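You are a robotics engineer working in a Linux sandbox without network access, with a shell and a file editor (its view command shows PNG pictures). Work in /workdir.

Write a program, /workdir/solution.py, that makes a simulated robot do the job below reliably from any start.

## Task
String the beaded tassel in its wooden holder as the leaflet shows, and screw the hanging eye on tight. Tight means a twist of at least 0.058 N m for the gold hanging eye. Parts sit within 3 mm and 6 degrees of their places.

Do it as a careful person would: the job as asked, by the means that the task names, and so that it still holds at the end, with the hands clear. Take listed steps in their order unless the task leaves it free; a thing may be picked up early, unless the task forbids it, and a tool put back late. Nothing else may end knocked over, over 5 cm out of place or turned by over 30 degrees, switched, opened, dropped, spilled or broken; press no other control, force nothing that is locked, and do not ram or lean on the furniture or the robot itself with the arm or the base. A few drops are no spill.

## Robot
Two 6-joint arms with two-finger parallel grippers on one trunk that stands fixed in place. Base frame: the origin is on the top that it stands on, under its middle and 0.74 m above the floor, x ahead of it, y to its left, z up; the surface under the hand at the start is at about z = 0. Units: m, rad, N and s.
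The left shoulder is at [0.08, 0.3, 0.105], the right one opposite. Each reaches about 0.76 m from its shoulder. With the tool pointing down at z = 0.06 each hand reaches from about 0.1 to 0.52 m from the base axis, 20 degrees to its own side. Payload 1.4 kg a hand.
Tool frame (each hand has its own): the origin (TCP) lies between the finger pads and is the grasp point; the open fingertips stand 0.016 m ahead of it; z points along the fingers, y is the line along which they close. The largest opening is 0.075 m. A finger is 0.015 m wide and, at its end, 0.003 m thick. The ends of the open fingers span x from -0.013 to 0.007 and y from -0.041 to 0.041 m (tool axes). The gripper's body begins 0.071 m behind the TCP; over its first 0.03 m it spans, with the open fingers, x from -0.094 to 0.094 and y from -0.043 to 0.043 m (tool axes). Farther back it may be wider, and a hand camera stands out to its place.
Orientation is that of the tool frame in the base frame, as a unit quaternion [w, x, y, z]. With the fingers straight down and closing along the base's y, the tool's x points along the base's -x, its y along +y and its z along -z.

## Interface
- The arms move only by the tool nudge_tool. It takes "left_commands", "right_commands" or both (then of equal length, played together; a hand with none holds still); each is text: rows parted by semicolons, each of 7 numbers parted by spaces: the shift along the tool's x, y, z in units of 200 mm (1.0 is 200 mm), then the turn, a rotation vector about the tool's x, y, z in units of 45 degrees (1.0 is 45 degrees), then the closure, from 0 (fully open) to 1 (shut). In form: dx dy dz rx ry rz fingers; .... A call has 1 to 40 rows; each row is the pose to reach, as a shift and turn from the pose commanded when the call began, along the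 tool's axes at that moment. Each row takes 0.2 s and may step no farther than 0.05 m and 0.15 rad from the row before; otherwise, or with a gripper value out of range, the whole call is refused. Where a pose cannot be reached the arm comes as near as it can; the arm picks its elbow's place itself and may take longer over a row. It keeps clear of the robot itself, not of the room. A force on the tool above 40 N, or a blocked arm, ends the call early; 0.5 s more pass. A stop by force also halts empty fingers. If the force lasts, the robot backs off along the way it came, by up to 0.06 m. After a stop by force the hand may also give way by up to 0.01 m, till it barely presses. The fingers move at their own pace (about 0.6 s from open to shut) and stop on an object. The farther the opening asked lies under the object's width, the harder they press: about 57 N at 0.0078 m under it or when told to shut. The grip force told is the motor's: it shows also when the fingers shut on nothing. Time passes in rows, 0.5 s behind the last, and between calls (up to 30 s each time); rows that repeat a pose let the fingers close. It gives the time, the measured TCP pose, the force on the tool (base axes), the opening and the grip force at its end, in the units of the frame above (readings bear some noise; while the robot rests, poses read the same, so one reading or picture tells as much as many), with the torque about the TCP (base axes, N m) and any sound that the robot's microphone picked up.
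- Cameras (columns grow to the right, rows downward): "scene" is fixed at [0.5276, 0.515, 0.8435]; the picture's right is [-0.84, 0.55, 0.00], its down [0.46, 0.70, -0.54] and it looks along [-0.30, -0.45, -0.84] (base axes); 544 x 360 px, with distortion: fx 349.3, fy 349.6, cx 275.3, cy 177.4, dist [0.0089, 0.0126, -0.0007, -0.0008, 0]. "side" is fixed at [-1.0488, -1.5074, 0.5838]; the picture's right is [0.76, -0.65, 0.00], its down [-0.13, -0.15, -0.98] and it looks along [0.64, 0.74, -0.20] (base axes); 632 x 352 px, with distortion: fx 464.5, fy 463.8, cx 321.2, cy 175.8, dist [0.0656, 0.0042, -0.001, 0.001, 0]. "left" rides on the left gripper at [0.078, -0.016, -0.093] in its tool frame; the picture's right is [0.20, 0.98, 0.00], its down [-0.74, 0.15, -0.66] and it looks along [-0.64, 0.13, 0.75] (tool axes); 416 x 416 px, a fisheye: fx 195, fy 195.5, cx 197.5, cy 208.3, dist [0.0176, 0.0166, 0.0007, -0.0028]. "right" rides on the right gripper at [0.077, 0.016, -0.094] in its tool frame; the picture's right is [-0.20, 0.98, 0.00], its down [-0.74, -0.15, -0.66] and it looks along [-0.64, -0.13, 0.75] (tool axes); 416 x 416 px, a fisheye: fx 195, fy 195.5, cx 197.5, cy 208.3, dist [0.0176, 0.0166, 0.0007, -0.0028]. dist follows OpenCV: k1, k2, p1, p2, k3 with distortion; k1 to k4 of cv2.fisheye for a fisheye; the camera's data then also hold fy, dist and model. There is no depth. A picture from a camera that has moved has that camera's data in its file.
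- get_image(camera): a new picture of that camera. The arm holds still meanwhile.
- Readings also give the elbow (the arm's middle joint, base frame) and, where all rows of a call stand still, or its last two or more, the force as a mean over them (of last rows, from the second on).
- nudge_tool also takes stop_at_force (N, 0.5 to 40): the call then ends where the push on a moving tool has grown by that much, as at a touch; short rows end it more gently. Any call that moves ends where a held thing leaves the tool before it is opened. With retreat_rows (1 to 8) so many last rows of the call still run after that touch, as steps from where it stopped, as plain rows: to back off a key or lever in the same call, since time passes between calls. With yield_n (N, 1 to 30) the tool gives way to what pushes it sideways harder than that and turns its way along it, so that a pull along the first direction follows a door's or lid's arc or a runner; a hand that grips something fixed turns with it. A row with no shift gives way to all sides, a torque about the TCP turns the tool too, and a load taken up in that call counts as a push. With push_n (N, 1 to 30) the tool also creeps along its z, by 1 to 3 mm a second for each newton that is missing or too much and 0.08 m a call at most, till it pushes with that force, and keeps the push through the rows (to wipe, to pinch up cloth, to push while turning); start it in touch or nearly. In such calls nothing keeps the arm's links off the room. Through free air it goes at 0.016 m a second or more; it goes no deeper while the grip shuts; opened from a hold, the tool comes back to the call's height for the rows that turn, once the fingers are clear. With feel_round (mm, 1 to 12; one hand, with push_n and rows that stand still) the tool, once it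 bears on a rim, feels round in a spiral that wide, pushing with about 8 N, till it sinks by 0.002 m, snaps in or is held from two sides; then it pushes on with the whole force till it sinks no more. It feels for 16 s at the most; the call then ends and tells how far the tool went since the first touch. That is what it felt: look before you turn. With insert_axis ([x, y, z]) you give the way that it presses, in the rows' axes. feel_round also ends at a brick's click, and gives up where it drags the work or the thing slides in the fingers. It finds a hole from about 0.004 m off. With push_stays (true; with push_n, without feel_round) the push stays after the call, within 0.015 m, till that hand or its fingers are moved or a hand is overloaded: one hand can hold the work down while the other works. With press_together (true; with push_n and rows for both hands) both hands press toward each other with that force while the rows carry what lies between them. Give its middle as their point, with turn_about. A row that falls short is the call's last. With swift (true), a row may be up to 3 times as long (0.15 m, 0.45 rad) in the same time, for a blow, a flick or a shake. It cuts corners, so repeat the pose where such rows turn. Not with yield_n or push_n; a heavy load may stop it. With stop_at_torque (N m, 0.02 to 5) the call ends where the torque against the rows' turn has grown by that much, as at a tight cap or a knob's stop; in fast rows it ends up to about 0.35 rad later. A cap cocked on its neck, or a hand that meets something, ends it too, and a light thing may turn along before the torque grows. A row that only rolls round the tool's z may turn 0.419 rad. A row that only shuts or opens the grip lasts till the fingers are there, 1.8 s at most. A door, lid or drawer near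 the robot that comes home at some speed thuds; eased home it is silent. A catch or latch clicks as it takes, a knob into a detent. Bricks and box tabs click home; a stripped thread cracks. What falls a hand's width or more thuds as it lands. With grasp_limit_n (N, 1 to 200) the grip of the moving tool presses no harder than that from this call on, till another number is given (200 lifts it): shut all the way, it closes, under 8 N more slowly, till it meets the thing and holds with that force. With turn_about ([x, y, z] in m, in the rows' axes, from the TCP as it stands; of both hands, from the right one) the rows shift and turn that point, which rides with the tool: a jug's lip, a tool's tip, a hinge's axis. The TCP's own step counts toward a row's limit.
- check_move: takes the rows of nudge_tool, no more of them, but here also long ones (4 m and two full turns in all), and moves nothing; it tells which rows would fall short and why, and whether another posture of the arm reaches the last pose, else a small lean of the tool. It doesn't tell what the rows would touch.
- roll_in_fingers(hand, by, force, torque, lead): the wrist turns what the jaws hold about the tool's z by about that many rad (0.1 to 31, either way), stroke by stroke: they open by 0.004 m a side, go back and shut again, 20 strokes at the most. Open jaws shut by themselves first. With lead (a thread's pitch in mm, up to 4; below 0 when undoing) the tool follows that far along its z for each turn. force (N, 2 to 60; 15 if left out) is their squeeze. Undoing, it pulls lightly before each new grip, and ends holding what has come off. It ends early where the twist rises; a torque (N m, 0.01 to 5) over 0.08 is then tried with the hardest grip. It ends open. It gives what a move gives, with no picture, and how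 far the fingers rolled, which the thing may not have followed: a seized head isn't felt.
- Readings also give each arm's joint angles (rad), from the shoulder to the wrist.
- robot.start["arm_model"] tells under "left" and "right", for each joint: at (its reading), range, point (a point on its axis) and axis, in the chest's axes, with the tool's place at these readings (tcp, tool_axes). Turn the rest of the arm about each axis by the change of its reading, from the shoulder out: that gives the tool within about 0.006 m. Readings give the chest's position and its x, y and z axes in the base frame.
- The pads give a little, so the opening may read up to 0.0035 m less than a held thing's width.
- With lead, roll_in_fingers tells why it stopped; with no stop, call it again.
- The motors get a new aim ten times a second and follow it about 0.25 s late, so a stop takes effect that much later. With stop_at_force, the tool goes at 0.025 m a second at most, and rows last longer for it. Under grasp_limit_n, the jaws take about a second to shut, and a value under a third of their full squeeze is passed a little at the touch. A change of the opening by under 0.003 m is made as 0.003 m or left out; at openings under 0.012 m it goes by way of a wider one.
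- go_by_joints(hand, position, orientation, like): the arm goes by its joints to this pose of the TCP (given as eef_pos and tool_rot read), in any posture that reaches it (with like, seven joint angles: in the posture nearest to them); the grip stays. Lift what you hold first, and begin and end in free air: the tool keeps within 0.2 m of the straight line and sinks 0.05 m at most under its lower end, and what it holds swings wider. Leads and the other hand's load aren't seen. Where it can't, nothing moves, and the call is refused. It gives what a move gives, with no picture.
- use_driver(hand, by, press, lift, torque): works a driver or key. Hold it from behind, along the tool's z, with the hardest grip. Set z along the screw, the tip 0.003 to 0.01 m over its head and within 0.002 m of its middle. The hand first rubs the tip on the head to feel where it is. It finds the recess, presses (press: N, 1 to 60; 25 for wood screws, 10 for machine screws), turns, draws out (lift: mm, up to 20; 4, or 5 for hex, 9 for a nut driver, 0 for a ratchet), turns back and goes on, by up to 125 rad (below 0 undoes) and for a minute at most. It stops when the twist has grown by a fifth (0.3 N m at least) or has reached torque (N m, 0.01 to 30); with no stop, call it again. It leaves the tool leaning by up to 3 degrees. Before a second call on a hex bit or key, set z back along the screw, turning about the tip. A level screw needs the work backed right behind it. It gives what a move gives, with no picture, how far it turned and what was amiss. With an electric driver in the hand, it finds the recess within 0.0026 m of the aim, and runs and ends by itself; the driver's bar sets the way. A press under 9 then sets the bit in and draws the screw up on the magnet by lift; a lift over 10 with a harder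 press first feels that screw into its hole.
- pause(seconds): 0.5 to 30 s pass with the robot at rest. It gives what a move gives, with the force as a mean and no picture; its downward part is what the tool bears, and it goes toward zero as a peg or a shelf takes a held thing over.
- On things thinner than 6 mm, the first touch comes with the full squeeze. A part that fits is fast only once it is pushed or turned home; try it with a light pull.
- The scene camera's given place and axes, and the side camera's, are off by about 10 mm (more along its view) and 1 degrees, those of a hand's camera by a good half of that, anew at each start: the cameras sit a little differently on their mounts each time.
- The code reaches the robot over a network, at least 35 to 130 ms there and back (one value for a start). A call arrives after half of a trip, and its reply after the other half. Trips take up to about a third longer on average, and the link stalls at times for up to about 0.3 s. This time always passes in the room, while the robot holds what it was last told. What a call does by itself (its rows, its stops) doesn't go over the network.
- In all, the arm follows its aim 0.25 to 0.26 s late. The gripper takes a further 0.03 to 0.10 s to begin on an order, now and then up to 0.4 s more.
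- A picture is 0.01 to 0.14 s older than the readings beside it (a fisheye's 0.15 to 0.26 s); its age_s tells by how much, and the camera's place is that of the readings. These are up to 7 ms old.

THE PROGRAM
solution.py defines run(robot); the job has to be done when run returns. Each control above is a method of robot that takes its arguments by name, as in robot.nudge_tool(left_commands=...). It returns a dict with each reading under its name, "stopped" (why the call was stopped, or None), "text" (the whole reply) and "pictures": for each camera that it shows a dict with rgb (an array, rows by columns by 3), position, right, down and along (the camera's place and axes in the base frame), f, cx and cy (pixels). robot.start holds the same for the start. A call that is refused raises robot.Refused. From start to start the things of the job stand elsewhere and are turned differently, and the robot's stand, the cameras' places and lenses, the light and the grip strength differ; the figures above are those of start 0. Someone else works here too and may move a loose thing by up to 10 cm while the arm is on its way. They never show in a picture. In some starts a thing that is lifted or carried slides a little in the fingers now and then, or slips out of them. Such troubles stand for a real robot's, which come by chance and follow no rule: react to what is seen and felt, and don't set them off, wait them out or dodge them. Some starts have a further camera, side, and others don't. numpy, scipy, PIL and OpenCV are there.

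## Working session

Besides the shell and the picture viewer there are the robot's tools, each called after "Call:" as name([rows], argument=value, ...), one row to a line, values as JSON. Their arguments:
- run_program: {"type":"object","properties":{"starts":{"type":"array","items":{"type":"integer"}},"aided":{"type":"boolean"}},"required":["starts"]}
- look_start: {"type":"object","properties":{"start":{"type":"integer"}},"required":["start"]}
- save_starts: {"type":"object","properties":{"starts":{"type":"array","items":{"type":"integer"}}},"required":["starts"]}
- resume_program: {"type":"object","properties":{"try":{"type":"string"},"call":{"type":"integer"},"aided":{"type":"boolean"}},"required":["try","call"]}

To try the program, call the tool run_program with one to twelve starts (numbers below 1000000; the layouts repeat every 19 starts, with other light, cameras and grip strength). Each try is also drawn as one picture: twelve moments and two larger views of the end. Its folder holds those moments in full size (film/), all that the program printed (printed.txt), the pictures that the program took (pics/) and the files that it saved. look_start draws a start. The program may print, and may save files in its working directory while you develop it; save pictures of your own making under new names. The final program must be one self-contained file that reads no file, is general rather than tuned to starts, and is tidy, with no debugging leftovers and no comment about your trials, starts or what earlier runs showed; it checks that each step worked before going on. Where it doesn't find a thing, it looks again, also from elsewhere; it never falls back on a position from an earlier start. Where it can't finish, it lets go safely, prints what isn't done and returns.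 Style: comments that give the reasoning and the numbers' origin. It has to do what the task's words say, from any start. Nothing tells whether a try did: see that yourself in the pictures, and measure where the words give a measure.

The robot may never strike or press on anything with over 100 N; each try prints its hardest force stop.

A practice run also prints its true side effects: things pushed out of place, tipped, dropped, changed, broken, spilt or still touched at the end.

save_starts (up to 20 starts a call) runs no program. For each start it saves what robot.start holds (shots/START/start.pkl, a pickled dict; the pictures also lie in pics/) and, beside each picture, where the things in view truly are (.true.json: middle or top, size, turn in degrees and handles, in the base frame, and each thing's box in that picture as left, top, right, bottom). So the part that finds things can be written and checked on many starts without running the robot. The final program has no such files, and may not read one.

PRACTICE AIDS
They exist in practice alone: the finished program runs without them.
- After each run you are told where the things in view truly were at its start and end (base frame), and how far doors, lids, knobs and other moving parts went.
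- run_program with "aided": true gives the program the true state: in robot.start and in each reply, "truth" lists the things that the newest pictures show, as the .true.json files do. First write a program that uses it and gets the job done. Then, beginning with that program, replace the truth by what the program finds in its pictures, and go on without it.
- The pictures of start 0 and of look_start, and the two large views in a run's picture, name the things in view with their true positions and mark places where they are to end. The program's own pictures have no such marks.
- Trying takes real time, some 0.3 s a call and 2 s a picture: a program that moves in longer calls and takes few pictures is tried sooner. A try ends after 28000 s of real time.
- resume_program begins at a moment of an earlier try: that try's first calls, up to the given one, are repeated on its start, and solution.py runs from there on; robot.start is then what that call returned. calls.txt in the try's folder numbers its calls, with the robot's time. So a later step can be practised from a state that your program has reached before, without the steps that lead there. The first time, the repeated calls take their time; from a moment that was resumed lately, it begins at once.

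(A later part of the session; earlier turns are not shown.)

```bash
cd /workdir/dev; cat p1_geom.py p2_view.py
```

```text
import collections
import contextlib
import functools
import itertools
import math
from dataclasses import dataclass, field

import cv2
import numpy as np
from scipy.sparse.csgraph import dijkstra
from scipy.spatial import ConvexHull
from scipy.spatial.transform import Rotation

X, Y, UP = np.eye(3)
MM = 0.001
DEG = math.pi / 180


# ---------------------------------------------------------------- geometry

def unit(v):
    v = np.asarray(v, float)
    return v / np.maximum(np.linalg.norm(v, axis=-1, keepdims=True), 1e-12)


def length(v):
    return np.linalg.norm(v, axis=-1)


def turn(vector):
    """Rotation matrices of rotation vectors."""
    vector = np.asarray(vector, float)
    return Rotation.from_rotvec(vector.reshape(-1, 3)).as_matrix().reshape(vector.shape + (3,))


def about(axis, angle):
    return turn(np.multiply.outer(angle, axis))


def turn_vector(matrix):
    return Rotation.from_matrix(matrix).as_rotvec()


def turn_onto(a, b):
    """The shortest rotation that takes direction a to direction b."""
    axis = np.cross(a, b)
    return turn(unit(axis) * math.atan2(length(axis), np.dot(a, b)))


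def apply(matrix, vector):
    return np.einsum("...ij,...j->...i", matrix, vector)


def wrap(angle):
    return (angle + math.pi) % (2 * math.pi) - math.pi


def bearing(v):
    return np.arctan2(v[..., 1], v[..., 0])


def level(heading):
    return np.stack([np.cos(heading), np.sin(heading), np.zeros_like(heading)], -1)


def tool_axes(heading, lean):
    """Fingers down, then leaned to point toward the heading. The jaws close level and the camera is behind."""
    return about(UP, heading) @ about(-Y, lean) @ np.diag([-1.0, 1.0, -1.0])


class Kinematics:
    """One arm in closed form: a base turn, three pitch joints in one plane, a side swing and a roll."""
    JOINTS = [0, 1, 3, 4, 5, 6]  # the third of the seven readings belongs to no joint

    def __init__(self, model, chest):
        at, point, axis = (np.array(model[key]) for key in ("at", "point", "axis"))
        point = point + chest
        wrist = point[6] + axis[6] * ((point[5] - point[6]) @ axis[6])
        self.tcp, self.axes = np.array(model["tcp"]) + chest, np.array(model["tool_axes"]).T
        self.range = np.array(model["range"])[self.JOINTS]
        self.side = np.sign(axis[0][2])
        self.base = np.array([*point[0][:2], point[1][2]])
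        self.offset = length(point[1] - self.base)
        self.upper, self.fore = length(point[3] - point[1]), length(point[4] - point[3])
        self.crank = at[1] + at[3] - math.acos((point[4] - point[3])[2] / self.fore)
        self.link = length(wrist - point[4])
        self.hand = (self.tcp - wrist) @ self.axes

    def chain(self, q):
        """Shoulder, elbow, forearm's end, wrist and TCP, and the tool's axes."""
        yaw, pitch = self.side * q[..., 0], q[..., 1] + q[..., 2] + q[..., 3]
        out = level(yaw)
        points = [self.base + self.offset * out]
        for size, angle in ((self.upper, q[..., 1]), (self.fore, q[..., 1] + q[..., 2] - self.crank),
                            (self.link, pitch)):
            points.append(points[-1] + size * (np.sin(angle)[..., None] * out + np.cos(angle)[..., None] * UP))
        axes = (about(UP, yaw) @ about(Y, pitch) @ about(X, self.side * (q[..., 4] - math.pi / 2))
                @ about(UP, self.side * q[..., 5]))
        return np.stack(points + [points[-1] + axes @ self.hand], -2), axes

    def forward(self, q):
        points, axes = self.chain(q)
        return points[..., -1, :], axes

    def inverse(self, tcp, axes):
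        """Joint angles with the elbow up; the elbow's is NaN where the arm is too short."""
        wrist = tcp - axes @ self.hand - self.base
        yaw = bearing(wrist)
        local = about(-UP, yaw) @ axes
        x, z = local[..., 0], local[..., 2]
        pitch = np.arctan2(z[..., 0], z[..., 2]) % (2 * math.pi)
        out = length(wrist[..., :2]) - self.offset - self.link * np.sin(pitch)
        up = wrist[..., 2] - self.link * np.cos(pitch)
        cos = (out ** 2 + up ** 2 - self.upper ** 2 - self.fore ** 2) / (2 * self.upper * self.fore)
        bend = np.arccos(np.clip(cos, -1, 1))
        lift = np.arctan2(out, up) - np.arctan2(self.fore * np.sin(bend), self.upper + self.fore * np.cos(bend))
        elbow = np.where(abs(cos) <= 1, bend + self.crank, np.nan)
        unrolled = np.stack([np.cos(pitch), 0 * pitch, -np.sin(pitch)], -1)
        roll = np.arctan2((np.cross(unrolled, x) * z).sum(-1), (unrolled * x).sum(-1))
        swing = math.pi / 2 - self.side * np.arcsin(np.clip(z[..., 1], -1, 1))
        return np.stack([self.side * yaw, lift, elbow, pitch - lift - elbow, swing, self.side * roll], -1)

    def slack(self, q):
        """The least room (rad) to a joint's limit, or to an elbow within 0.35 rad of straight."""
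        room = np.minimum(q - self.range[:, 0], self.range[:, 1] - q).min(-1)
        return np.nan_to_num(np.minimum(room, q[..., 2] - self.crank - 0.35), nan=-1.0)

    def jacobian(self, q, point):
        """Shift and turn, per radian of each joint, of a point given in the tool's axes."""
        tcp, axes = self.forward(q[..., None, :] + 1e-5 * np.eye(7, 6))
        spot = tcp + axes @ point
        spin = (axes[..., :6, :, :] - axes[..., 6:, :, :]) @ np.swapaxes(axes[..., 6:, :, :], -1, -2)
        rows = np.concatenate([spot[..., :6, :] - spot[..., 6:, :], spin[..., [2, 0, 1], [1, 2, 0]]], -1)
        return np.swapaxes(rows, -1, -2) / 1e-5


# ---------------------------------------------------------------- pictures

# Weights on red, green and blue, each taken relative to the table's. Those of the four hues add up to zero,
# so shadows, paper and the grey fingers vanish in them.
TINTS = {"gold": (0.5, 0.5, -1), "red": (1, -0.5, -0.5), "green": (-1, 1, 0), "wood": (1, 0, -1),
         "white": (1 / 3, 1 / 3, 1 / 3), "black": (-1 / 3, -1 / 3, -1 / 3)}
LENS_CIRCLE = 222  # px from the middle of a fisheye picture; it is black farther out


class Piece:
    """A convex piece of a thing: the hull of some points. An edge between two `cut` points is no real edge."""

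    def __init__(self, points, tint=None, cut=None):
        self.points, self.tint = np.asarray(points, float), tint
        self.cut = np.zeros(len(self.points), bool) if cut is None else np.asarray(cut)

    def faces(self):
        return np.unique(ConvexHull(self.points).equations.round(6), axis=0)

    def raised(self, height):
        return Piece(self.points + height * UP, self.tint, self.cut)

    def spun(self, angle):
        return Piece(self.points @ about(UP, angle).T, self.tint, self.cut)

    def bounds(self):
        """The faces, and planes that touch the edges and corners from 26 directions."""
        normals = unit([way for way in itertools.product((-1, 0, 1), repeat=3) if any(way)])
        return np.vstack([self.faces, np.column_stack([normals, -(normals @ self.points.T).max(1)])])

    def distance(self, points):
        """The distance from the piece, or a little less; below zero inside."""
        return (points @ self.bounds[:, :3].T + self.bounds[:, 3]).max(-1)

    def blocks(self, eye, points, margin):
        """Whether the lines of sight to the points pass within the margin of the piece."""
        start = self.faces[:, :3] @ eye + self.faces[:, 3] - margin
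        rate = (points - eye) @ self.faces[:, :3].T
        cross = -start / np.where(abs(rate) < 1e-12, 1e-12, rate)
        return np.where(rate < 0, cross, 0).max(-1) < np.minimum(np.where(rate < 0, 1, cross).min(-1), 1)


def revolve(profile, tint=None, count=48):
    """A turned piece from its (radius, height) pairs in mm."""
    ring = level(np.arange(count) * 2 * math.pi / count)
    return Piece(np.concatenate([(radius * ring + height * UP) * MM for radius, height in profile]), tint)


def block(*layers, tint=None):
    """A piece through rectangles (z, x from, x to, y from, y to) in mm."""
    return Piece([[x * MM, y * MM, z * MM] for z, *span in layers for x in span[:2] for y in span[2:]], tint)


@dataclass
class Pose:
    at: np.ndarray
    axes: np.ndarray = field(default_factory=lambda: np.eye(3))

    def __call__(self, points):
        return np.asarray(points) @ self.axes.T + self.at

    def __matmul__(self, other):
        return Pose(self(other.at), self.axes @ other.axes)

    def local(self, points):
        return (points - self.at) @ self.axes

    def inverse(self):
        return Pose(-self.at @ self.axes, self.axes.T)

    def shifted(self, shift):
        return Pose(self.at + shift, self.axes)

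    @property
    def lying(self):
        return abs(self.axes[2, 2]) < 0.5


@dataclass
class Fit:
    pose: Pose
    support: float  # the share of the visible outline that lies on an edge in the picture
    seen: float  # the share of the outline that is not hidden
    spread: np.ndarray  # covariance of the shift and the turn

    def spread_at(self, point):
        rates = np.hstack([np.eye(3), np.cross(np.eye(3), self.pose.axes @ point).T])
        return rates @ self.spread @ rates.T


class View:
    """A picture with its camera. Colours are relative to the table's, which cancels light and colour cast."""

    def __init__(self, picture):
        axes = np.array([picture["right"], picture["down"], picture["along"]]).T
        self.camera = Pose(np.array(picture["position"], float), Rotation.from_matrix(axes).as_matrix())
        self.focal = np.array([picture["f"], picture.get("fy", picture["f"])])
        self.middle = np.array([picture["cx"], picture["cy"]])
        self.fisheye = picture.get("model") == "fisheye"
        self.terms = np.array(picture.get("dist", (0, 0)))[:4 if self.fisheye else 2]
        self.blockers = []  # (pose, pieces) of the hands
        rgb = picture["rgb"].astype(np.float32)
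        self.size = np.array(rgb.shape[1::-1])
        self.image = rgb / self.table_colour(rgb)

    def table_colour(self, rgb):
        # The middle of the table is in front of the leaflet and short of the next bench at every stand.
        pixels = np.mgrid[0:self.size[0]:4, 0:self.size[1] // (2 if self.fisheye else 1):4].reshape(2, -1).T
        spots, colours = self.on_level(pixels, 0.0), rgb[pixels[:, 1], pixels[:, 0]]
        lit = self.inside(pixels) & (colours.min(1) > 45)
        table = lit & (abs(spots[:, 0] - 0.22) < 0.22) & (abs(spots[:, 1]) < 0.42)
        return np.median(colours[table if table.sum() > 100 else lit], axis=0)

    def stretch(self, radius):
        return 1 + sum(term * radius ** (2 * k + 2) for k, term in enumerate(self.terms))

    def project(self, points):
        local = self.camera.local(points)
        side = np.maximum(length(local[..., :2]), 1e-12)
        angle = np.minimum(np.arctan2(side, local[..., 2]), 1.5)
        radius = angle if self.fisheye else np.tan(angle)
        return local[..., :2] * (radius * self.stretch(radius) / side)[..., None] * self.focal + self.middle

    def rays(self, pixels):
        flat = (pixels - self.middle) / self.focal
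        radius = length(flat)
        for _ in range(5):
            radius = length(flat) / self.stretch(radius)
        angle = (radius if self.fisheye else np.arctan(radius))[..., None]
        return np.concatenate([unit(flat) * np.sin(angle), np.cos(angle)], -1) @ self.camera.axes.T

    def on_level(self, pixels, height):
        rays = self.rays(pixels)
        return self.camera.at + rays * ((height - self.camera.at[2]) / np.minimum(rays[..., 2:], -1e-3))

    def inside(self, pixels):
        framed = ((pixels > 2) & (pixels < self.size - 3)).all(-1)
        return framed & (length(pixels - self.middle) < LENS_CIRCLE) if self.fisheye else framed

    def visible(self, points, margin=1.0 * MM):
        clear = self.inside(self.project(points))
        for pose, pieces in self.blockers:
            for piece in pieces:
                clear &= ~piece.blocks(pose.local(self.camera.at), pose.local(points), margin)
        return clear

    def sample(self, plane, pixels):
        grid = np.float32(pixels).reshape(len(pixels), -1, 2)
        values = cv2.remap(plane, grid, None, cv2.INTER_CUBIC, borderMode=cv2.BORDER_REPLICATE)
        return values.reshape(pixels.shape[:-1] + plane.shape[2:])

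    def outline(self, shape, pose):
        """Points on a thing's outline (in its own frame), their outward normals in the picture and their tints."""
        sight = unit(pose(np.mean([piece.points.mean(0) for piece in shape], 0)) - self.camera.at)
        frame = turn_onto(UP, sight)

        def flatten(points):
            local = (pose(points) - self.camera.at) @ frame
            return local[:, :2] / np.maximum(local[:, 2:], 1e-3) * self.focal[0]

        flats = [flatten(piece.points) for piece in shape]
        hulls = [cv2.convexHull(np.float32(flat), returnPoints=False).ravel() for flat in flats]
        points, along, tints = [], [], []
        for piece, flat, hull in zip(shape, flats, hulls):
            ring = np.append(hull, hull[0])
            run = np.append(0, np.cumsum(length(np.diff(flat[ring], axis=0))))
            count = int(np.clip(run[-1] / 2, 24, 140))  # a point every second pixel
            steps = (np.arange(count) + 0.5) * run[-1] / count
            k = np.searchsorted(run, steps) - 1
            edge = piece.points[ring[k + 1]] - piece.points[ring[k]]
            spots = piece.points[ring[k]] + edge * ((steps - run[k]) / (run[k + 1] - run[k]))[:, None]
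            keep = ~(piece.cut[ring[k]] & piece.cut[ring[k + 1]]) & (piece.tint is not None)
            for other, other_flat, other_hull in zip(shape, flats, hulls):
                if other is not piece:
                    corners = other_flat[other_hull]
                    inward = unit(np.roll(corners, -1, 0) - corners)[:, ::-1] * (-1, 1)
                    keep &= ((flatten(spots)[:, None] - corners) * inward).sum(-1).min(1) < -1
            points.append(spots[keep])
            along.append(unit(edge[keep]))
            tints += [piece.tint] * keep.sum()
        points = np.concatenate(points)
        step = unit(self.project(pose(points + 1e-4 * np.concatenate(along))) - self.project(pose(points)))
        return points, step[:, ::-1] * (1, -1), np.array(tints)

    @staticmethod
    def fall(change, tints):
        """How much of each outline point's tint there is in a change of colour."""
        fall = (change * np.array([TINTS[tint] for tint in tints])).sum(-1)
        # In shade, or before paper, a white bead is the darker one.
        return np.where(tints == "white", np.hypot(fall, 2 * change @ TINTS["wood"]), fall)

    def edges(self, pixels, normals, tints, reach):
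        """How far along each normal the steepest fall of the tint lies (px), and whether it is a real edge."""
        steps = np.arange(-reach - 1, reach + 1.01, 0.5)
        lines = pixels + steps[:, None, None] * normals
        profile = sum(self.sample(self.image, lines + k * normals[:, ::-1] * (0.8, -0.8)) for k in (-1, 0, 1)) / 3
        fall = self.fall(profile[:-4] - profile[4:], tints)
        top = fall[1:-1].argmax(0) + 1
        before, peak, after = (fall[top + k, np.arange(len(top))] for k in (-1, 0, 1))
        real = (peak > before) & (peak > after) & (peak > 0.03)
        for tint in set(tints):
            real[tints == tint] &= peak[tints == tint] > 0.3 * np.percentile((peak * real)[tints == tint], 75)
        return steps[top + 2] + 0.25 * (before - after) / np.where(real, before - 2 * peak + after, -1), real

    def search(self, shape, guess, spread):
        """The shift across the line of sight, of up to 2.5 spreads, that puts most of the outline on edges."""
        points, normals, tints = self.outline(shape, guess)
        clear = np.flatnonzero(self.visible(guess(points)))
        if len(clear) < 6:
            return np.zeros(3)
        clear = clear[::len(clear) // 150 + 1]
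        spots, normals = guess(points[clear]), normals[clear]
        sight = spots.mean(0) - self.camera.at
        steps = np.arange(-2.5 * spread, 2.5 * spread, 1.5 * length(sight) / self.focal[0])
        shifts = np.stack(np.meshgrid(steps, steps, [0.0]), -1).reshape(-1, 3) @ turn_onto(UP, unit(sight)).T
        pixels = self.project(spots + shifts[:, None])
        change = self.sample(self.image, pixels - 1.5 * normals) - self.sample(self.image, pixels + 1.5 * normals)
        score = np.tanh(self.fall(change, tints[clear]) / 0.3).mean(1)
        return shifts[(score * (1 - 0.03 * (length(shifts) / spread) ** 2)).argmax()]

    def fit(self, shape, guess, shift, tilt, reaches=None):
        """Lay a thing's outline on the picture's edges. shift and tilt: how far the guess may be off, per axis.
        reaches: how far (px) each round looks for edges; without them a search comes first."""
        # A seventh unknown lets blur widen or narrow the whole outline by a fifth of a pixel or so.
        prior = np.diag(np.concatenate([np.ones(3) * shift, np.ones(3) * tilt, [0.2]]) ** -2.0)
        total = np.zeros(7)
        if reaches is None:
            total[:3], reaches = self.search(shape, guess, np.max(shift)), (5, 4, 3, 2, 2)
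        pose = guess.shifted(total[:3])
        for reach in reaches:
            points, normals, tints = self.outline(shape, pose)
            clear = self.visible(pose(points))
            if clear.sum() < 6:
                return Fit(guess, 0.0, 0.0, np.linalg.inv(prior)[:6, :6])
            spots, normals, tints = pose(points[clear]), normals[clear], tints[clear]
            pixels = self.project(spots)
            offset, firm = self.edges(pixels, normals, tints, reach)
            slide = np.stack([((self.project(spots + 1e-5 * e) - pixels) * normals).sum(1) / 1e-5
                              for e in np.eye(3)], -1)
            rates = np.column_stack([slide, np.cross(spots - pose.at, slide), np.ones(len(spots))])
            offset -= total[6]
            step = np.zeros(7)
            for scale in (reach, reach / 2, 0.8, 0.5, 0.5):
                # Neighbouring points share their noise, so each counts as good to half a pixel only.
                weight = firm / (1 + ((offset - rates @ step) / scale) ** 2) / 0.5 ** 2
                knowledge = rates.T * weight @ rates + prior
                step = np.linalg.solve(knowledge, rates.T * weight @ offset - prior @ total)
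            total += step
            pose = Pose(guess.at + total[:3], turn(total[3:6]) @ guess.axes)
        support = (firm * (abs(offset - rates @ step) < 0.8)).mean()
        return Fit(pose, support, clear.mean(), np.linalg.inv(knowledge)[:6, :6])
```

```bash
cd /workdir/dev; cat p3_things.py p4_hand.py
```

```text
# ---------------------------------------------------------------- the parts

@dataclass(eq=False)
class Kind:
    """A sort of part. Its z is the tassel's axis. Its origin is `height` above its foot, `radius` from its side."""
    name: str
    tint: str
    radius: float
    height: float
    shape: list
    balls: list  # (x, y, z, radius) in mm: what the arms keep away from

    def rise(self, lying):
        return self.radius if lying else self.height


def bead(name, tint, diameter, height, foot, top, belly=0.0, power=2.7):
    """A barrel whose ends have `foot` and `top` times its diameter, widest at `belly` (-1 to 1) of its height."""
    along = np.sin(np.linspace(-1, 1, 13) * math.pi / 2)
    taper = np.where(along < belly, (1 - foot) * abs((along - belly) / (1 + belly)) ** power,
                     (1 - top) * abs((along - belly) / (1 - belly)) ** power)
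    shape = [revolve(zip(diameter / 2 * (1 - taper), height / 2 * along), tint)]
    return Kind(name, tint, diameter / 2 * MM, height / 2 * MM, shape, [(0, 0, 0, diameter / 2)])


def hoop(radius, wire, middle):
    """An upright ring in the x-z plane."""
    tube = revolve([(radius + wire * math.cos(a), wire * math.sin(a)) for a in np.arange(8) * math.pi / 4], count=32)
    return Piece(tube.points[:, [0, 2, 1]] + middle, "gold")


CAP = bead("gold bell cap", "gold", 38.8, 16, 0.86, 0.79, belly=-0.4)
MOULD = bead("red cord mould", "red", 36.5, 24, 0.68, 0.68)
SPACER = bead("gold spacer ring", "gold", 23.3, 9, 0.88, 0.88, power=8)
GREEN = bead("green bead", "green", 28.2, 21, 0.71, 0.71)
WHITE = bead("white bead", "white", 23.2, 18, 0.75, 0.75)
BLACK = bead("black bead", "black", 19.4, 15, 0.77, 0.77)
BEADS = [CAP, MOULD, SPACER, GREEN, SPACER, WHITE, BLACK]  # the leaflet's steps 3 to 9
EITHER_WAY = BEADS[1:]  # these are the same at both ends

EYE_RING = 14.2 * MM * UP  # the middle of the ring, from that of the knurled barrel
EYE = Kind("gold hanging eye", "gold", 9.3 * MM, 6.2 * MM,
           [revolve([(8.7, -6.2), (9.3, -5.6), (9.3, 4.7), (8.6, 6.2)], "gold"), hoop(8.4, 1.7, EYE_RING)],
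           [(0, 0, 0, 11), (0, 0, 14, 10)])
SKIRT_TOP, ROD_TIP = 38 * MM, 158 * MM  # above the skirt's origin


def rod(start):
    """The skirt's rod from this height up; what it comes out of hides its lower end."""
    piece = revolve([(2, start / MM), (2, 156), (1.4, 157.4), (0.3, 158)], "gold", count=16)
    piece.cut[:16] = True
    return piece


def hidden_rod(piece):
    """The two sides of the stretch of rod that would show if this piece were not on it."""
    low, high = piece.points[:, 2].min() / MM + 1, piece.points[:, 2].max() / MM - 1
    stretch = revolve([(2, low), (2, high), (2.02, (low + high) / 2)], "gold", count=16)
    stretch.cut[:32] = True
    return stretch


SKIRT = Kind("red tassel skirt", "red", 18 * MM, 40 * MM,
             [revolve([(16.6, -40), (17.6, -38), (17.5, -15), (16.6, 2), (14.8, 9), (12.2, 13)], "red"),
              revolve([(12.2, 13), (12.2, 24)]),
              revolve([(12.2, 24), (15, 28), (17.2, 33), (15.7, 38)], "red"), rod(SKIRT_TOP)],
             [(0, 0, z, 20) for z in (-25, 0, 25)] + [(0, 0, z, 5) for z in range(48, 160, 10)])
SEAT, RIM = 8 * MM, 40 * MM  # the floor and the rim of the holder's cup, above the table
HOLDER = Kind("wooden holder", "wood", 27 * MM, 15 * MM,
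              [block((-15, -34.5, 34.5, -50, 50), (-7.5, -34.5, 34.5, -50, 50), tint="wood"),
               revolve([(27, -7.5), (27, 24), (26, 25)], "wood")],
              [(0, 0, 8, 32)] + [(x, y, -25, 22) for x in (-20, 20) for y in (-35, 0, 35)])
KINDS = [HOLDER, SKIRT, CAP, MOULD, SPACER, GREEN, WHITE, BLACK, EYE]


# ---------------------------------------------------------------- the hands

OPEN = 0.075
# Per joint, in rad: how far the command has to lead to overcome friction, and the play in the gear.
FRICTION = np.array([8.5, 9.0, 21.0, 17.5, 17.0, 17.5]) * 1e-3
FRICTION_PER_LOAD = np.array([0, 1.5, 0, 0, 0, 0]) * 1e-3  # per N m: only the shoulder's load varies much
DROOP = np.array([0, -3.5, -3.5, 0, 0, 0]) * 1e-3
BACKLASH = np.array([0.11, 0.05, 0.0, 0.06, 0.13, 0.18]) * DEG
JERK = np.array([2, 3, 5, 3, 2.5, 3]) * 1e-3  # by how much a joint misses a small step
FEW_JOINTS = np.array([moved for moved in itertools.product((0, 1), repeat=6) if 0 < sum(moved) < 4])
LINK_MASS = np.array([1.24, 0.85, 0.46, 0.9])  # kg: upper arm, forearm, wrist link, gripper
# An arm's flaws: six joint offsets, the give of the three pitch joints per N m, the camera's shift and turn on
# the gripper, and the shift and tilt of the arm's foot on the table.
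USUAL_FLAWS = np.concatenate([np.zeros(6), np.full(3, 0.14 * DEG), np.zeros(11)])
FLAW_SPREAD = np.concatenate([np.array([0.7, 1.2, 1.2, 2, 2, 2.5]) * DEG, np.full(3, 0.05 * DEG), np.full(3, 6 * MM),
                              np.full(3, 0.6 * DEG), np.full(3, 5 * MM), np.full(2, 1.2 * DEG)])


class Setback(Exception):
    """A step failed. It may work at another try."""


class Dropped(Setback):
    """The load has left the fingers."""


def fingertips(gap):
    """The last 16 mm of the fingers: wedges, straight on the camera's side. Their outline calibrates the camera."""
    half, pieces = gap / 2 / MM, []
    for side in (1, -1):
        pieces.append(block((16, -4.8, 6, side * half, side * (half + 2.7)),
                            (0, -19.1, 6.3, side * half, side * (half + 5.4)), tint="black"))
        pieces[-1].cut[4:] = True
    return pieces


@functools.lru_cache(maxsize=None)
def gripper(gap_mm):
    """Fingers, rail and motor in the tool's axes."""
    pieces = fingertips(gap_mm * MM)
    for side in (1, -1):
        inner, ribs = side * gap_mm / 2, [side * (gap_mm / 2 + thick) for thick in (5.4, 6.5, 22, 23.5)]
        pieces.append(block((0, -19.1, 6.3, inner, ribs[0]), (-14, -31, 6.5, inner, ribs[1])))
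        pieces.append(block((-14, -31, 6.5, inner, ribs[1]), (-47, -62, 7, inner, ribs[2]),
                            (-70, -94, 7.5, inner, ribs[3])))
    motor = revolve([(31, -170), (31, -90)], count=12).points - 44 * MM * X
    return pieces + [block((-63, -94, 8, -43, 43), (-90, -94, 8, -43, 43)), Piece(motor)]


class Hand:
    """An arm with its gripper and camera. `links` are the joints' true angles, `q` those that the motors read."""

    def __init__(self, robot, name):
        self.robot, self.name = robot, name
        self.arm = Kinematics(robot.start["arm_model"][name], np.array(robot.start["chest position"]))
        self.flaws = USUAL_FLAWS.copy()
        self.play = np.zeros(6)
        self.extra_lead = np.zeros((3, 6))  # what friction lately took beyond the table, by way of motion
        self.q = self.other = self.mount = self.load = None
        self.read(robot.start)
        self.aim, self.closure = self.reading, 0.0

    def read(self, reply):
        w, *xyz = reply[self.name + "_tool_rot"]
        self.reading = Pose(np.array(reply[self.name + "_eef_pos"]), Rotation.from_quat([*xyz, w]).as_matrix())
        q = self.arm.inverse(self.reading.at, self.reading.axes)  # finer than the joint readings
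        if self.q is not None:
            self.play = np.clip(self.play + q - self.q, -BACKLASH, BACKLASH)
        self.q, self.gap = q, reply[self.name + "_finger_gap"]
        self.force, self.torque = (np.array(reply[f"{self.name}_{key}"]) for key in ("force", "torque"))

    def weight(self, q):
        """Gravity's torque on each joint."""
        points = self.arm.chain(q)[0]
        out = (points * level(self.arm.side * q[..., :1])).sum(-1)
        middles = (out[..., :-1] + out[..., 1:]) / 2
        torque = np.zeros(q.shape)
        for k in range(3):
            torque[..., k + 1] = 9.81 * ((middles[..., k:] - out[..., k:k + 1]) @ LINK_MASS[k:])
        return torque

    def bend(self, q, flaws):
        return flaws[:6] + self.weight(q) * np.concatenate([[0], flaws[6:9], [0, 0]])

    def camera(self, flaws):
        """The camera's pose in the tool's axes."""
        return Pose(self.mount.at + flaws[9:12], turn(flaws[12:15]) @ self.mount.axes)

    def foot(self, flaws):
        """The move that takes the arm from where it is said to stand to where it stands."""
        tilt = turn([*flaws[18:], 0])
        return Pose(self.arm.base + flaws[15:18] - tilt @ self.arm.base, tilt)

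    def place(self, links, flaws=None):
        """The tool's true pose, or poses, at these angles."""
        return self.foot(self.flaws if flaws is None else flaws) @ Pose(*self.arm.forward(links))

    @property
    def links(self):
        return self.q - self.play + self.bend(self.q, self.flaws)

    @property
    def tool(self):
        return self.place(self.links)

    def balls(self, links):
        """The arm, the camera and its stalk, and what is held, as balls: their centres and their radii."""
        (points, axes), foot = self.arm.chain(links), self.foot(self.flaws)
        riding = [(85, 17 * self.arm.side, -102, 17), (55, 12 * self.arm.side, -105, 9), (25, 0, -112, 9)]
        riding = np.array(riding, float) * MM
        if self.load:
            held = np.array(self.load.kind.balls) * MM
            riding = np.vstack([riding, np.column_stack([self.load.pose(held[:, :3]), held[:, 3]])])
        share = np.linspace(0, 1, 6)[1:, None]
        arm = [points[..., k:k + 1, :] * (1 - share) + points[..., k + 1:k + 2, :] * share for k in (1, 0)]
        # The motor of the wrist's side swing stands out 0.1 m, square to the link that carries it.
        link, pivot = unit(points[..., 3:4, :] - points[..., 2:3, :]), np.cross(UP, points[..., :1, :] - self.arm.base)
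        wrist = points[..., 3:4, :] + np.array([[0], [40], [76]]) * MM * unit(np.cross(link, pivot)) - 5 * MM * link
        centres = [points[..., -1:, :] + riding[:, :3] @ np.swapaxes(axes, -1, -2), wrist] + arm
        return foot(np.concatenate(centres, -2)), np.concatenate([riding[:, 3], np.full(13, 42 * MM)])

    def solve(self, pose):
        local = self.foot(self.flaws).inverse() @ pose
        return self.arm.inverse(local.at, local.axes)

    def slack(self, links):
        return self.arm.slack(links - self.flaws[:6])

    def lead(self, q, way):
        """How far beyond q the command has to lie for joints that move this way (-1, 0 or 1) to end at q."""
        friction = FRICTION + FRICTION_PER_LOAD * abs(self.weight(q))
        return DROOP + way * friction + self.extra_lead[way, np.arange(6)]

    def rows(self, poses):
        steps = [self.aim.inverse() @ pose for pose in poses]
        numbers = [(*step.at / 0.2, *turn_vector(step.axes) / (45 * DEG), self.closure) for step in steps]
        return {self.name + "_commands": "; ".join(" ".join(f"{value:.6f}" for value in row) for row in numbers)}

    def send(self, poses, closure=None, **options):
        """Command the poses, with rows put in between where a step is too long."""
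        self.closure = self.closure if closure is None else closure
        rows, last = [], self.aim
        for pose in poses:
            shift, spin = pose.at - last.at, turn_vector(pose.axes @ last.axes.T)
            count = int(max(length(shift) / 0.048, length(spin) / 0.145)) + 1
            rows += [Pose(last.at + shift * k / count, turn(spin * k / count) @ last.axes)
                     for k in range(1, count + 1)]
            last = pose
        for first in range(0, len(rows), 40):
            try:
                reply = self.robot.nudge_tool(**self.rows(rows[first:first + 40]), **options)
            except self.robot.Refused as refusal:
                raise Setback(f"the {self.name} arm refused a move: {refusal}") from refusal
            self.aim = rows[first:first + 40][-1]
            self.read(reply)
            self.other.read(reply)
            # Friction and a load leave the tool up to 30 mm from its command; beyond that the move was cut short.
            stopped = reply["stopped"] or length(self.reading.at - self.aim.at) > 45 * MM and "it fell short"
            if stopped:
                self.rest()
            if self.load and (self.gap < 0.5 * self.load.width or "left the tool" in str(stopped)):
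                kind, self.load = self.load.kind, None
                raise Dropped(f"the {kind.name} slipped out of the {self.name} hand")
            if stopped:
                raise Setback(f"the {self.name} arm stopped: {stopped}")

    def rest(self):
        """Command the pose where the hand stands. After a stop this is how to know the command again."""
        *xyz, w = Rotation.from_matrix(self.reading.axes).as_quat()
        self.aim = self.reading
        with contextlib.suppress(self.robot.Refused):  # close to the other arm it declines even this
            self.read(self.robot.go_by_joints(hand=self.name, position=list(self.aim.at), orientation=[w, *xyz],
                                              like=list(np.insert(self.q, 2, 0.0))))

    def drive(self, path, closure=None, free=True):
        """Go through true joint angles, a row each. Each joint is led by its friction the way that it moves.
        Where the hand moves `free` of any touch, what it misses its goal by tells more about that friction."""
        if np.isnan(path).any():
            raise Setback(f"the {self.name} arm is too short for that")
        last, q, way, poses = self.links, self.q, np.zeros(6, int), []
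        for links in path:
            moves = abs(links - last) > 1e-3
            way = np.where(moves, np.sign(links - last), way).astype(int)
            last = np.where(moves, links, last)
            q = np.where(moves, last - self.bend(last - self.flaws[:6], self.flaws) + BACKLASH * way, q)
            poses.append(Pose(*self.arm.forward(q + self.lead(q, way))))
        self.send(poses + poses[-1:], closure)
        if free and abs(q - self.q).max() < 0.02:  # beyond that something was in the way
            self.extra_lead[way, np.arange(6)] += np.clip(q - self.q, -0.008, 0.008) * abs(way) * 0.5
            self.extra_lead = np.clip(self.extra_lead, -0.012, 0.012)

    def sweep(self, corners, closure=None):
        """Go briskly through the corners, straight in joint space, easing in and out."""
        path = []
        for start, goal in zip([self.links] + corners[:-1], corners):
            points = self.arm.chain(np.linspace(start, goal, 8))[0][:, -1]
            count = int(max(length(np.diff(points, axis=0)).sum() / 0.028, length(goal - start) / 0.09)) + 2
            path += [start + (goal - start) * (1 - math.cos(math.pi * k / count)) / 2 for k in range(1, count + 1)]
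        self.drive(path, closure)

    def move(self, goal, step=0.012, free=True):
        """Go straight to a pose. Returns by how much the hand is short of it."""
        start = self.tool
        shift, spin = goal.at - start.at, turn_vector(goal.axes @ start.axes.T)
        count = int(max(length(shift), length(spin) * 0.15) / step) + 1
        share = np.arange(1, count + 1)[:, None] / count
        self.drive(self.solve(Pose(start.at + share * shift, turn(share * spin) @ start.axes)), free=free)
        return goal.at - self.tool.at

    def shift(self, way, step=0.012, free=True):
        return self.move(self.tool.shifted(way), step, free)

    def back_off(self, distance, rise):
        """Draw the open fingers back from round the tassel."""
        self.shift(rise * UP - distance * unit(np.cross(self.tool.axes[:, 1], UP)))

    def home_in(self, point, target, within=0.4 * MM, height=0.15):
        """Bring a point of the tool to the target's place, and keep the tool near the target's axes. `height` is
        how much z counts. Each joint that moves adds its jerk, so as few as will do are moved."""
        weights = np.array([1, 1, height, 0.02, 0.02, 0.004])
        for _ in range(4):
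            miss = np.append(target.at - self.tool(point), turn_vector(target.axes @ self.tool.axes.T)) * weights
            if length(miss[:3]) < within:
                break
            rates = weights[:, None] * self.arm.jacobian(self.links, point) * FEW_JOINTS[:, None]
            steps = np.linalg.pinv(rates) @ miss
            cost = 3 * length(apply(rates, steps) - miss) + length((rates * JERK).reshape(len(rates), -1))
            self.drive([self.links + steps[cost.argmin()]])

    def objection(self, path):
        """Why the robot would not follow this path, as where it comes too near to itself; empty if it would."""
        path = np.asarray(path)[np.unique(np.linspace(0, len(path) - 1, 24).astype(int))]
        poses = [Pose(*self.arm.forward(links - self.bend(links, self.flaws))) for links in path]
        try:
            reply = self.robot.check_move(**self.rows(poses))
        except self.robot.Refused as refusal:
            return f"refused: {refusal}"
        return reply["text"] if self.name + " hand would fall short" in reply else ""

    def accepts(self, links):
        """Whether the robot would take this posture by any way."""
        return "no clear posture" not in self.objection(np.linspace(self.links, links, 12))

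    def grip(self, gap, force=None):
        """Open the fingers to the gap, or shut them with the force."""
        options = {} if force is None else {"grasp_limit_n": force}
        self.load = self.load if force else None
        self.send([self.aim] * 3, float(np.clip(1 - gap / OPEN, 0, 1)), **options)

    def look(self):
        """A picture, with the camera where the calibration puts it and the hands marked as hiding things."""
        view = View(self.robot.get_image(camera=self.name)["pictures"][self.name])
        if self.mount is None:
            self.mount = self.reading.inverse() @ view.camera
        view.hand, view.q, view.play = self, self.q, self.play
        view.camera = self.tool @ self.camera(self.flaws)
        view.blockers = [(hand.tool, gripper(round(hand.gap / MM))) for hand in (self, self.other)]
        return view
```

```bash
cd /workdir/dev; cat p5_scene.py p6_plan.py
```

```text
# ---------------------------------------------------------------- what stands where

TIP_POINTS = np.array([[0, 39, 16], [0, -39, 16]]) * MM  # of the open fingers
UPRIGHT = Pose(0 * UP)
LYING = Pose(0 * UP, np.array([[0.0, 0, 1], [1, 0, 0], [0, 1, 0]]))  # a part's axis along the base's x


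def table_axes(heading, lying):
    return about(UP, heading) @ (LYING if lying else UPRIGHT).axes


@dataclass(eq=False)
class Sighting:
    view: View
    kind: Kind
    pose: Pose  # in the camera's axes, so that it gains from every later calibration
    worth: float

    def on_table(self):
        """The pose where the line of sight meets the part's height: better than its apparent size tells."""
        pose, eye = self.view.camera @ self.pose, self.view.camera.at
        at = eye + (pose.at - eye) * (self.kind.rise(pose.lying) - eye[2]) / (pose.at[2] - eye[2])
        return Pose(at, table_axes(bearing(pose.axes[:, 2 if pose.lying else 0]), pose.lying))


@dataclass(eq=False)
class Thing:
    kind: Kind
    pose: Pose
    certain: bool = True  # whether it is known to stand or to lie as its pose says
    gone: bool = False  # taken or moved: its old place still serves the calibration
    sightings: list = field(default_factory=list)

    @property
    def worth(self):
        return sum(sighting.worth for sighting in self.sightings)


def colour_masks(view):
    image = cv2.GaussianBlur(view.image, (0, 0), 0.7)
    light = image.mean(-1)
    warm, yellow = ((image[..., k] - image[..., k + 1]) / (3 * light + 0.15) for k in (0, 1))
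    grey = (abs(warm) < 0.06) & (abs(yellow) < 0.06)
    # Each bound lies about halfway between that colour's values and the nearest other's.
    return {"gold": (yellow > 0.09) & (warm > 0) & (warm < 0.75 * yellow), "red": warm > 0.25,
            "green": (warm < -0.08) & (yellow > 0.06), "white": grey & (light > 1.25), "black": grey & (light < 0.5),
            "wood": (yellow > 0.05) & (warm > 0.8 * yellow) & (warm < 0.25), "table": grey & (abs(light - 0.9) < 0.4)}


def on_bench(at):
    return -0.05 < at[0] < 0.62 and -0.45 < at[1] < 0.62


def guesses(view, kind, centre, rest):
    """Poses from which to fit a part that rests so, with its blob at this pixel."""
    lying = rest.lying
    at = view.on_level(centre, kind.rise(lying))
    if not on_bench(at) or length(at - view.camera.at) > 0.6:
        return []
    step = 22.5 if kind is SKIRT else 45
    yaws = np.arange(0, 360 if lying else 180 if kind in (HOLDER, EYE) else 1, step) * DEG
    offset = 0.35 * EYE_RING if kind is EYE else 0 * UP  # from the origin to the middle of the blob
    return [Pose(at - axes @ offset, axes) for axes in about(UP, yaws) @ rest.axes]


def recognise(view, masks, kind, rests, centre, area=None):
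    """Try one kind of part on a blob of its colour, or without an area where the part is expected."""
    best = None
    for guess in itertools.chain(*(guesses(view, kind, centre, rest) for rest in rests)):
        body = guess(np.concatenate([piece.points for piece in kind.shape if piece.tint == kind.tint]))
        full = cv2.contourArea(cv2.convexHull(np.float32(view.project(body))))
        if area and not (0.2 if kind is WHITE else 0.35) < area / max(full, 1) < 1.6:  # white is grey in its shade
            continue
        reach, distance = float(np.clip(round(0.25 * math.sqrt(full)), 3, 12)), length(guess.at - view.camera.at)
        tilt = np.array([3, 3, 20] if guess.lying else [1.5, 1.5, 20] if kind in (HOLDER, EYE) else [1.5] * 3) * DEG
        fit = view.fit(kind.shape, guess, 0.08 * distance, tilt, (reach, (reach + 2) // 2, 2, 2))
        # By its apparent size it has to be about as far off as the table is.
        score = fit.support - 1.5 * abs(math.log(length(fit.pose.at - view.camera.at) / distance))
        if kind is EYE:  # its outline is much the same either way round, but the ring has a hole
            barrel, hole = view.sample(view.image, view.project(fit.pose([0 * UP, 1.1 * EYE_RING]))) @ TINTS["gold"]
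            score *= hole < barrel
        if fit.seen > 0.6 and score > 0.55 and (best is None or score > best[0]):
            best = score, fit, full
    if best is None:
        return None
    score, fit, full = best
    # A real part has table round it; its likeness on the leaflet has paper.
    points, normals, tints = view.outline(kind.shape, fit.pose)
    points, normals = fit.pose(points[tints == kind.tint]), normals[tints == kind.tint]
    around = (view.project(points) + 3.5 * normals)[view.visible(points, 4 * MM)]
    if len(around) < 6 or view.sample(np.float32(masks["table"]), around).mean() < 0.4:
        return None
    worth = (score - 0.5) * 2 * fit.seen * min(1, math.sqrt(full) / 25)
    return Sighting(view, kind, view.camera.inverse() @ fit.pose, worth)


def detect(view, kinds):
    """The parts on the table in a picture. `kinds` tells of each the ways in which it may rest."""
    masks, found = colour_masks(view), []
    for tint in sorted({kind.tint for kind in kinds}):
        _, _, stats, centres = cv2.connectedComponentsWithStats(np.uint8(masks[tint]))
        for area, centre in zip(stats[1:, cv2.CC_STAT_AREA], centres[1:]):
            if area > 20 and view.visible(view.on_level(centre[None], 10 * MM))[0]:
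                tries = [recognise(view, masks, kind, kinds[kind], centre, area) for kind in kinds if kind.tint == tint]
                found += sorted(filter(None, tries), key=lambda sighting: sighting.worth)[-1:]
    return found


class Scene:
    """The map of the table. The same sightings calibrate the arms, whose readings are some degrees off."""

    def __init__(self, hands):
        self.hands, self.views, self.things, self.tips = hands, [], [], {}
        self.kinds = {kind: [LYING if kind is EYE else UPRIGHT] for kind in KINDS}  # those still on the table
        self.leaflet = None

    def find_fingertips(self, view):
        hand = view.hand
        tool, view.blockers = view.camera @ hand.camera(hand.flaws).inverse(), view.blockers[1:]
        fit = view.fit(fingertips(hand.gap), tool, 6 * MM, 0.6 * DEG, (14, 8, 4, 2, 2))
        view.blockers.insert(0, (fit.pose, gripper(round(hand.gap / MM))))
        if fit.support > 0.7:
            self.tips.setdefault(hand, []).append(view.camera.local(fit.pose(TIP_POINTS)))

    def tumbled(self, kind):
        """From now on a part of this kind may turn up on its side as well as on its foot."""
        self.kinds[kind] = [UPRIGHT, LYING]
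        if kind is EYE:  # its ring stops it from rolling only at 65 degrees
            self.kinds[kind] += [LYING @ Pose(0 * UP, about(UP, roll * DEG)) for roll in (-45, 45)]

    def note(self, view, gate=12 * MM, expected=None):
        """Enter what a picture shows, and return those things."""
        self.views.append(view)
        kinds = dict(self.kinds)
        if expected and expected.certain:
            kinds[expected.kind] = [rest for rest in kinds[expected.kind] if rest.lying == expected.pose.lying]
        things = [self.enter(sighting, gate) for sighting in detect(view, kinds)]
        if expected and expected not in things:  # in the gripper's shadow its colour may not stand out
            kind = expected.kind
            sighting = recognise(view, colour_masks(view), kind, kinds[kind], view.project(expected.pose.at))
            things += [self.enter(sighting, gate)] if sighting else []
        return things

    def enter(self, sighting, gate):
        pose = sighting.on_table()
        gate += 0.02 * length(sighting.pose.at)
        same = [thing for thing in self.standing(sighting.kind) if length(thing.pose.at - pose.at) < gate]
        if not same:
            same = [Thing(sighting.kind, pose, len(self.kinds[sighting.kind]) == 1)]
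            self.things.append(same[0])
        same[0].sightings.append(sighting)
        return same[0]

    def regroup(self, gate):
        sightings = [sighting for thing in self.things for sighting in thing.sightings]
        self.things = []
        for sighting in sorted(sightings, key=lambda sighting: -sighting.worth):
            self.enter(sighting, gate)

    def standing(self, kind):
        """What may be parts of this kind, the surest first."""
        return sorted((thing for thing in self.things if thing.kind is kind and not thing.gone),
                      key=lambda thing: -thing.worth)

    def cameras(self, hand, views, flaws):
        q, play = np.array([view.q for view in views]), np.array([view.play for view in views])
        tool, mount = hand.place(q - play + hand.bend(q, flaws), flaws), hand.camera(flaws)
        return tool.at + tool.axes @ mount.at, tool.axes @ mount.axes

    def calibrate(self, rounds=2):
        """Adjust both arms' flaws and the things' places till all lines of sight agree."""
        things = [thing for thing in self.things if len(thing.sightings) > 1]
        each = len(USUAL_FLAWS)
        count = 2 * each + 2 * len(things)
        for _ in range(rounds):
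            knowledge, pull = np.eye(count), np.zeros(count)  # in units of FLAW_SPREAD, and of m for the places
            for number, hand in enumerate(self.hands):
                own = slice(each * number, each * (number + 1))
                pull[own] = (USUAL_FLAWS - hand.flaws) / FLAW_SPREAD
                rates, misses = self.misses(hand, things, own, count)
                weight = np.repeat(1 / (1 + (misses ** 2).sum(1) / 6), 3)
                knowledge += rates.T * weight @ rates
                pull -= rates.T * weight @ misses.ravel()
            step = np.linalg.solve(knowledge, pull)
            for hand, change in zip(self.hands, step[:2 * each].reshape(2, -1)):
                hand.flaws = hand.flaws + change * FLAW_SPREAD
            for thing, change in zip(things, step[2 * each:].reshape(-1, 2)):
                thing.pose = thing.pose.shifted([*change, 0])
        for hand in self.hands:
            views = [view for view in self.views if view.hand is hand]
            for view, at, axes in zip(views, *self.cameras(hand, views, hand.flaws)) if views else ():
                view.camera = Pose(at, axes)

    def misses(self, hand, things, own, count):
        """By how many standard deviations one hand's sightings miss their things, and the derivatives of that."""
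        pairs = [(k, sighting) for k, thing in enumerate(things) for sighting in thing.sightings
                 if sighting.view.hand is hand]
        tips = np.median(self.tips.get(hand) or [hand.mount.local(TIP_POINTS)], axis=0)
        which = np.array([k for k, _ in pairs], int)
        places = np.array([thing.pose.at for thing in things]).reshape(-1, 3)[which]
        seen = np.array([sighting.pose.at for _, sighting in pairs]).reshape(-1, 3)
        distance, sight = length(seen)[:, None], unit(seen)
        across = np.hypot(0.5 * MM, 0.002 * distance)  # the gears' play, and 0.4 px

        def miss(flaws, shift):
            fingers = (hand.camera(flaws).local(TIP_POINTS) - tips) / (0.3 * MM)
            if not pairs:
                return fingers
            at, axes = self.cameras(hand, [sighting.view for _, sighting in pairs], flaws)
            local = apply(np.swapaxes(axes, 1, 2), places + shift - at)
            size = np.log(length(local)[:, None] / distance) / 0.08  # the apparent size tells little
            return np.vstack([(unit(local) - sight) * distance / across + sight * size, fingers])

        base = miss(hand.flaws, 0)
        rates = np.zeros(base.shape + (count,))
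        rates[..., own] = np.stack([miss(hand.flaws + 1e-3 * step, 0) - base for step in np.diag(FLAW_SPREAD)], -1) / 1e-3
        for axis, step in enumerate((X, Y)):
            rates[np.arange(len(pairs)), :, count - 2 * (len(things) - which) + axis] = (miss(hand.flaws, 1e-5 * step) - base)[:-2] / 1e-5
        return rates.reshape(-1, count), base

    def find_leaflet(self):
        """Find the 0.42 m long foot of the bright card on a plan of the table, and put a wedge there."""
        cell = 5 * MM
        plan = np.stack(np.meshgrid(np.arange(0.2, 0.9, cell), np.arange(-0.7, 0.8, cell), [0.0], indexing="ij"), -1)
        spots = plan.reshape(-1, 3)
        total, count = np.zeros(len(spots)), np.full(len(spots), 0.5)
        for view in self.views:
            clear = view.visible(spots)
            light = view.sample(view.image.min(-1), view.project(plan[:, :, 0])).ravel()
            total += clear * np.clip(light - 1, 0, 0.4)
            count += clear
        bright = np.float32(total / count).reshape(plan.shape[:2])
        best = -1.0, None
        for yaw in np.arange(-40, 41, 2) * DEG:
            behind, along, _ = np.moveaxis(np.insert(np.mgrid[-50:51, -50:51].transpose(1, 2, 0), 2, 0, -1) * cell
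                                           @ about(UP, yaw), -1, 0)
            near = (abs(behind) < 0.02) & (abs(along) < 0.21)
            match = cv2.filter2D(bright, -1, np.float32(near * np.sign(behind)) / near.sum())
            if match.max() > best[0]:
                best = match.max(), Pose(spots[match.argmax()], about(UP, yaw))
        self.leaflet = Piece(best[1](block((0, 0, 190, -215, 215), (265, 70, 190, -215, 215)).points))


# ---------------------------------------------------------------- getting about

# The scene camera's mast stands between the arms.
MAST = [(0, 0, 20, 52), (0, 0, 70, 45)] + [(-0.15 * z, 0, z, 25) for z in range(110, 600, 35)]
# The gripper as balls, for the other arm to keep away from.
GRIPPER_BALLS = ([(0, y, 6, 13) for y in (-36, -18, 0, 18, 36)]
                 + [(x, y, z, radius) for y in (-36, -12, 12, 36)
                    for x, z, radius in ((-12, -16, 20), (-10, -44, 20), (-42, -46, 20))]
                 + [(x, y, -76, 19) for x in (-81, -56, -31, -6) for y in (-30, 0, 30)]
                 + [(-44, 0, z, 34) for z in (-105, -130, -155)])
ROOM = 20 * MM  # kept free round the arms on their way: they cut corners, and the map is good to some mm only
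JOINT_COST = np.array([1, 1, 1, 0.6, 0.4, 0.2])


def placed(balls, pose):
    balls = np.array(balls, float) * MM
    return np.column_stack([pose(balls[:, :3]), balls[:, 3]])


class Planner:
    def __init__(self, scene):
        self.scene = scene
        self.built = np.zeros((0, 4))  # the tassel as far as it stands
        self.random = np.random.default_rng(0)

    def add(self, balls, pose):
        self.built = np.vstack([self.built, placed(balls, pose)])

    def obstacles(self, hand, without, other):
        balls = [placed(thing.kind.balls, thing.pose) for thing in self.scene.things
                 if not thing.gone and thing.worth > 0.6 and thing not in without]
        balls += [placed(MAST, Pose(np.zeros(3)))] + ([] if self in without else [self.built])
        balls.append(placed([(0, 0, z, 55) for z in (-75, -25)], Pose(hand.other.arm.base)))
        if other is not None:
            balls += [np.column_stack(hand.other.balls(other)), placed(GRIPPER_BALLS, hand.other.place(other))]
        return np.vstack(balls)

    def clearance(self, hand, links, gap, without=(), other=None, floor=True):
        """The room round the hand and its arm in each posture; below zero where a joint cannot go there.
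        The other arm counts if its posture is given."""
        room = np.full(len(links), -1.0)
        slack = hand.slack(links) - 0.045  # friction makes the command lead by up to 0.04 rad
        fine = slack > -0.2
        if not fine.any():
            return room
        tool, (centres, radii) = hand.place(links[fine]), hand.balls(links[fine])
        balls, pieces = self.obstacles(hand, without, other), gripper(round(gap / MM))
        local = (balls[:, :3] - tool.at[:, None]) @ tool.axes
        corners = tool.at[:, None] + np.vstack([piece.points for piece in pieces]) @ np.swapaxes(tool.axes, 1, 2)
        rooms = [piece.distance(local) - balls[:, 3] for piece in pieces]
        rooms.append((length(centres[:, :, None] - balls[:, :3]) - balls[:, 3]).min(-1) - radii)
        rooms.append(corners[:, 0 if floor else 16:, 2])  # without the floor, the fingertips may touch the table
        rooms.append((centres[..., 2] - radii)[:, :3 if not floor else None])
        # The robot itself keeps its camera some 0.1 m from the axis of the arm's foot.
        foot = centres[:, :1] - hand.arm.base
        rooms.append(np.hypot(length(foot[..., :2]), np.maximum(foot[..., 2], 0)) - 75 * MM)
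        if self.scene.leaflet:
            rooms += [self.scene.leaflet.distance(corners), self.scene.leaflet.distance(centres) - radii]
        rooms.append(np.where(slack < 0, 0.1 * slack, np.inf)[fine, None])  # graded, so that the way out shows
        room[fine] = np.concatenate(rooms, axis=1).min(1)
        return room

    def route(self, hand, goal):
        """Corners of a short free way in joint space. Random postures serve as waypoints; only ways tried are checked."""
        ends = np.array([hand.links, goal])
        at_ends = np.maximum(self.clearance(hand, ends, hand.gap, other=hand.other.links), -0.03)

        def free(links):
            # Near its ends the way needs no more room than they have.
            away = length((links[:, None] - ends) * JOINT_COST)
            needed = np.minimum(ROOM, (at_ends - 1.5 * MM + 0.04 * away).min(1))
            return (self.clearance(hand, links, hand.gap, other=hand.other.links) > needed) | (away.min(1) < 0.02)

        def between(a, b):
            return np.linspace(a, b, int(length((b - a) * JOINT_COST) / 0.03) + 2)

        if not hand.accepts(goal):
            return None
        for count, spread in ((0, 0), (300, 0.25), (500, 0.45)):
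            drawn = (ends[0] + np.clip(self.random.uniform(-0.3, 1.3, (count, 1)), 0, 1) * (ends[1] - ends[0])
                     + self.random.normal(0, spread, (count, 6)) * self.random.uniform(0.3, 1.3, (count, 1)))
            nodes = np.vstack([ends, drawn[free(drawn)][:120]]) if count else ends
            cost = length((nodes[:, None] - nodes) * JOINT_COST) + 0.15  # a corner costs time, too
            checked, objections = set(), 0
            for _ in range(400):
                distance, before = dijkstra(cost, indices=1, return_predecessors=True)
                if np.isinf(distance[0]) or objections > 10:
                    break
                way = [0]
                while way[-1] != 1:
                    way.append(before[way[-1]])
                legs = list(zip(way, way[1:]))
                blocked = next((leg for leg in legs if leg not in checked
                                and not free(between(*nodes[list(leg)])).all()), None)
                checked.update(legs[:legs.index(blocked)] if blocked else legs)
                if not blocked:
                    if not hand.objection(np.vstack([between(*nodes[list(leg)]) for leg in legs])):
                        return list(nodes[way[1:]])
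                    objections += 1
                    blocked = max(legs, key=lambda leg: cost[leg])
                cost[blocked] = cost[blocked[::-1]] = np.inf
        return None

    def travel(self, hand, goals, cost=(0,), tries=5):
        """Go to the cheapest of these postures that can be got to, and return its number; None if there is none."""
        for k in np.argsort(cost)[:tries]:
            corners = self.route(hand, goals[k]) if np.isfinite(cost[k]) else None
            say('   no route', hand.name, k, cost[k]) if corners is None and np.isfinite(cost[k]) else None  #D
            if corners:
                try:
                    hand.sweep(corners)
                    return k
                except Dropped:
                    raise
                except Setback as setback:
                    print(setback)
        return None
```

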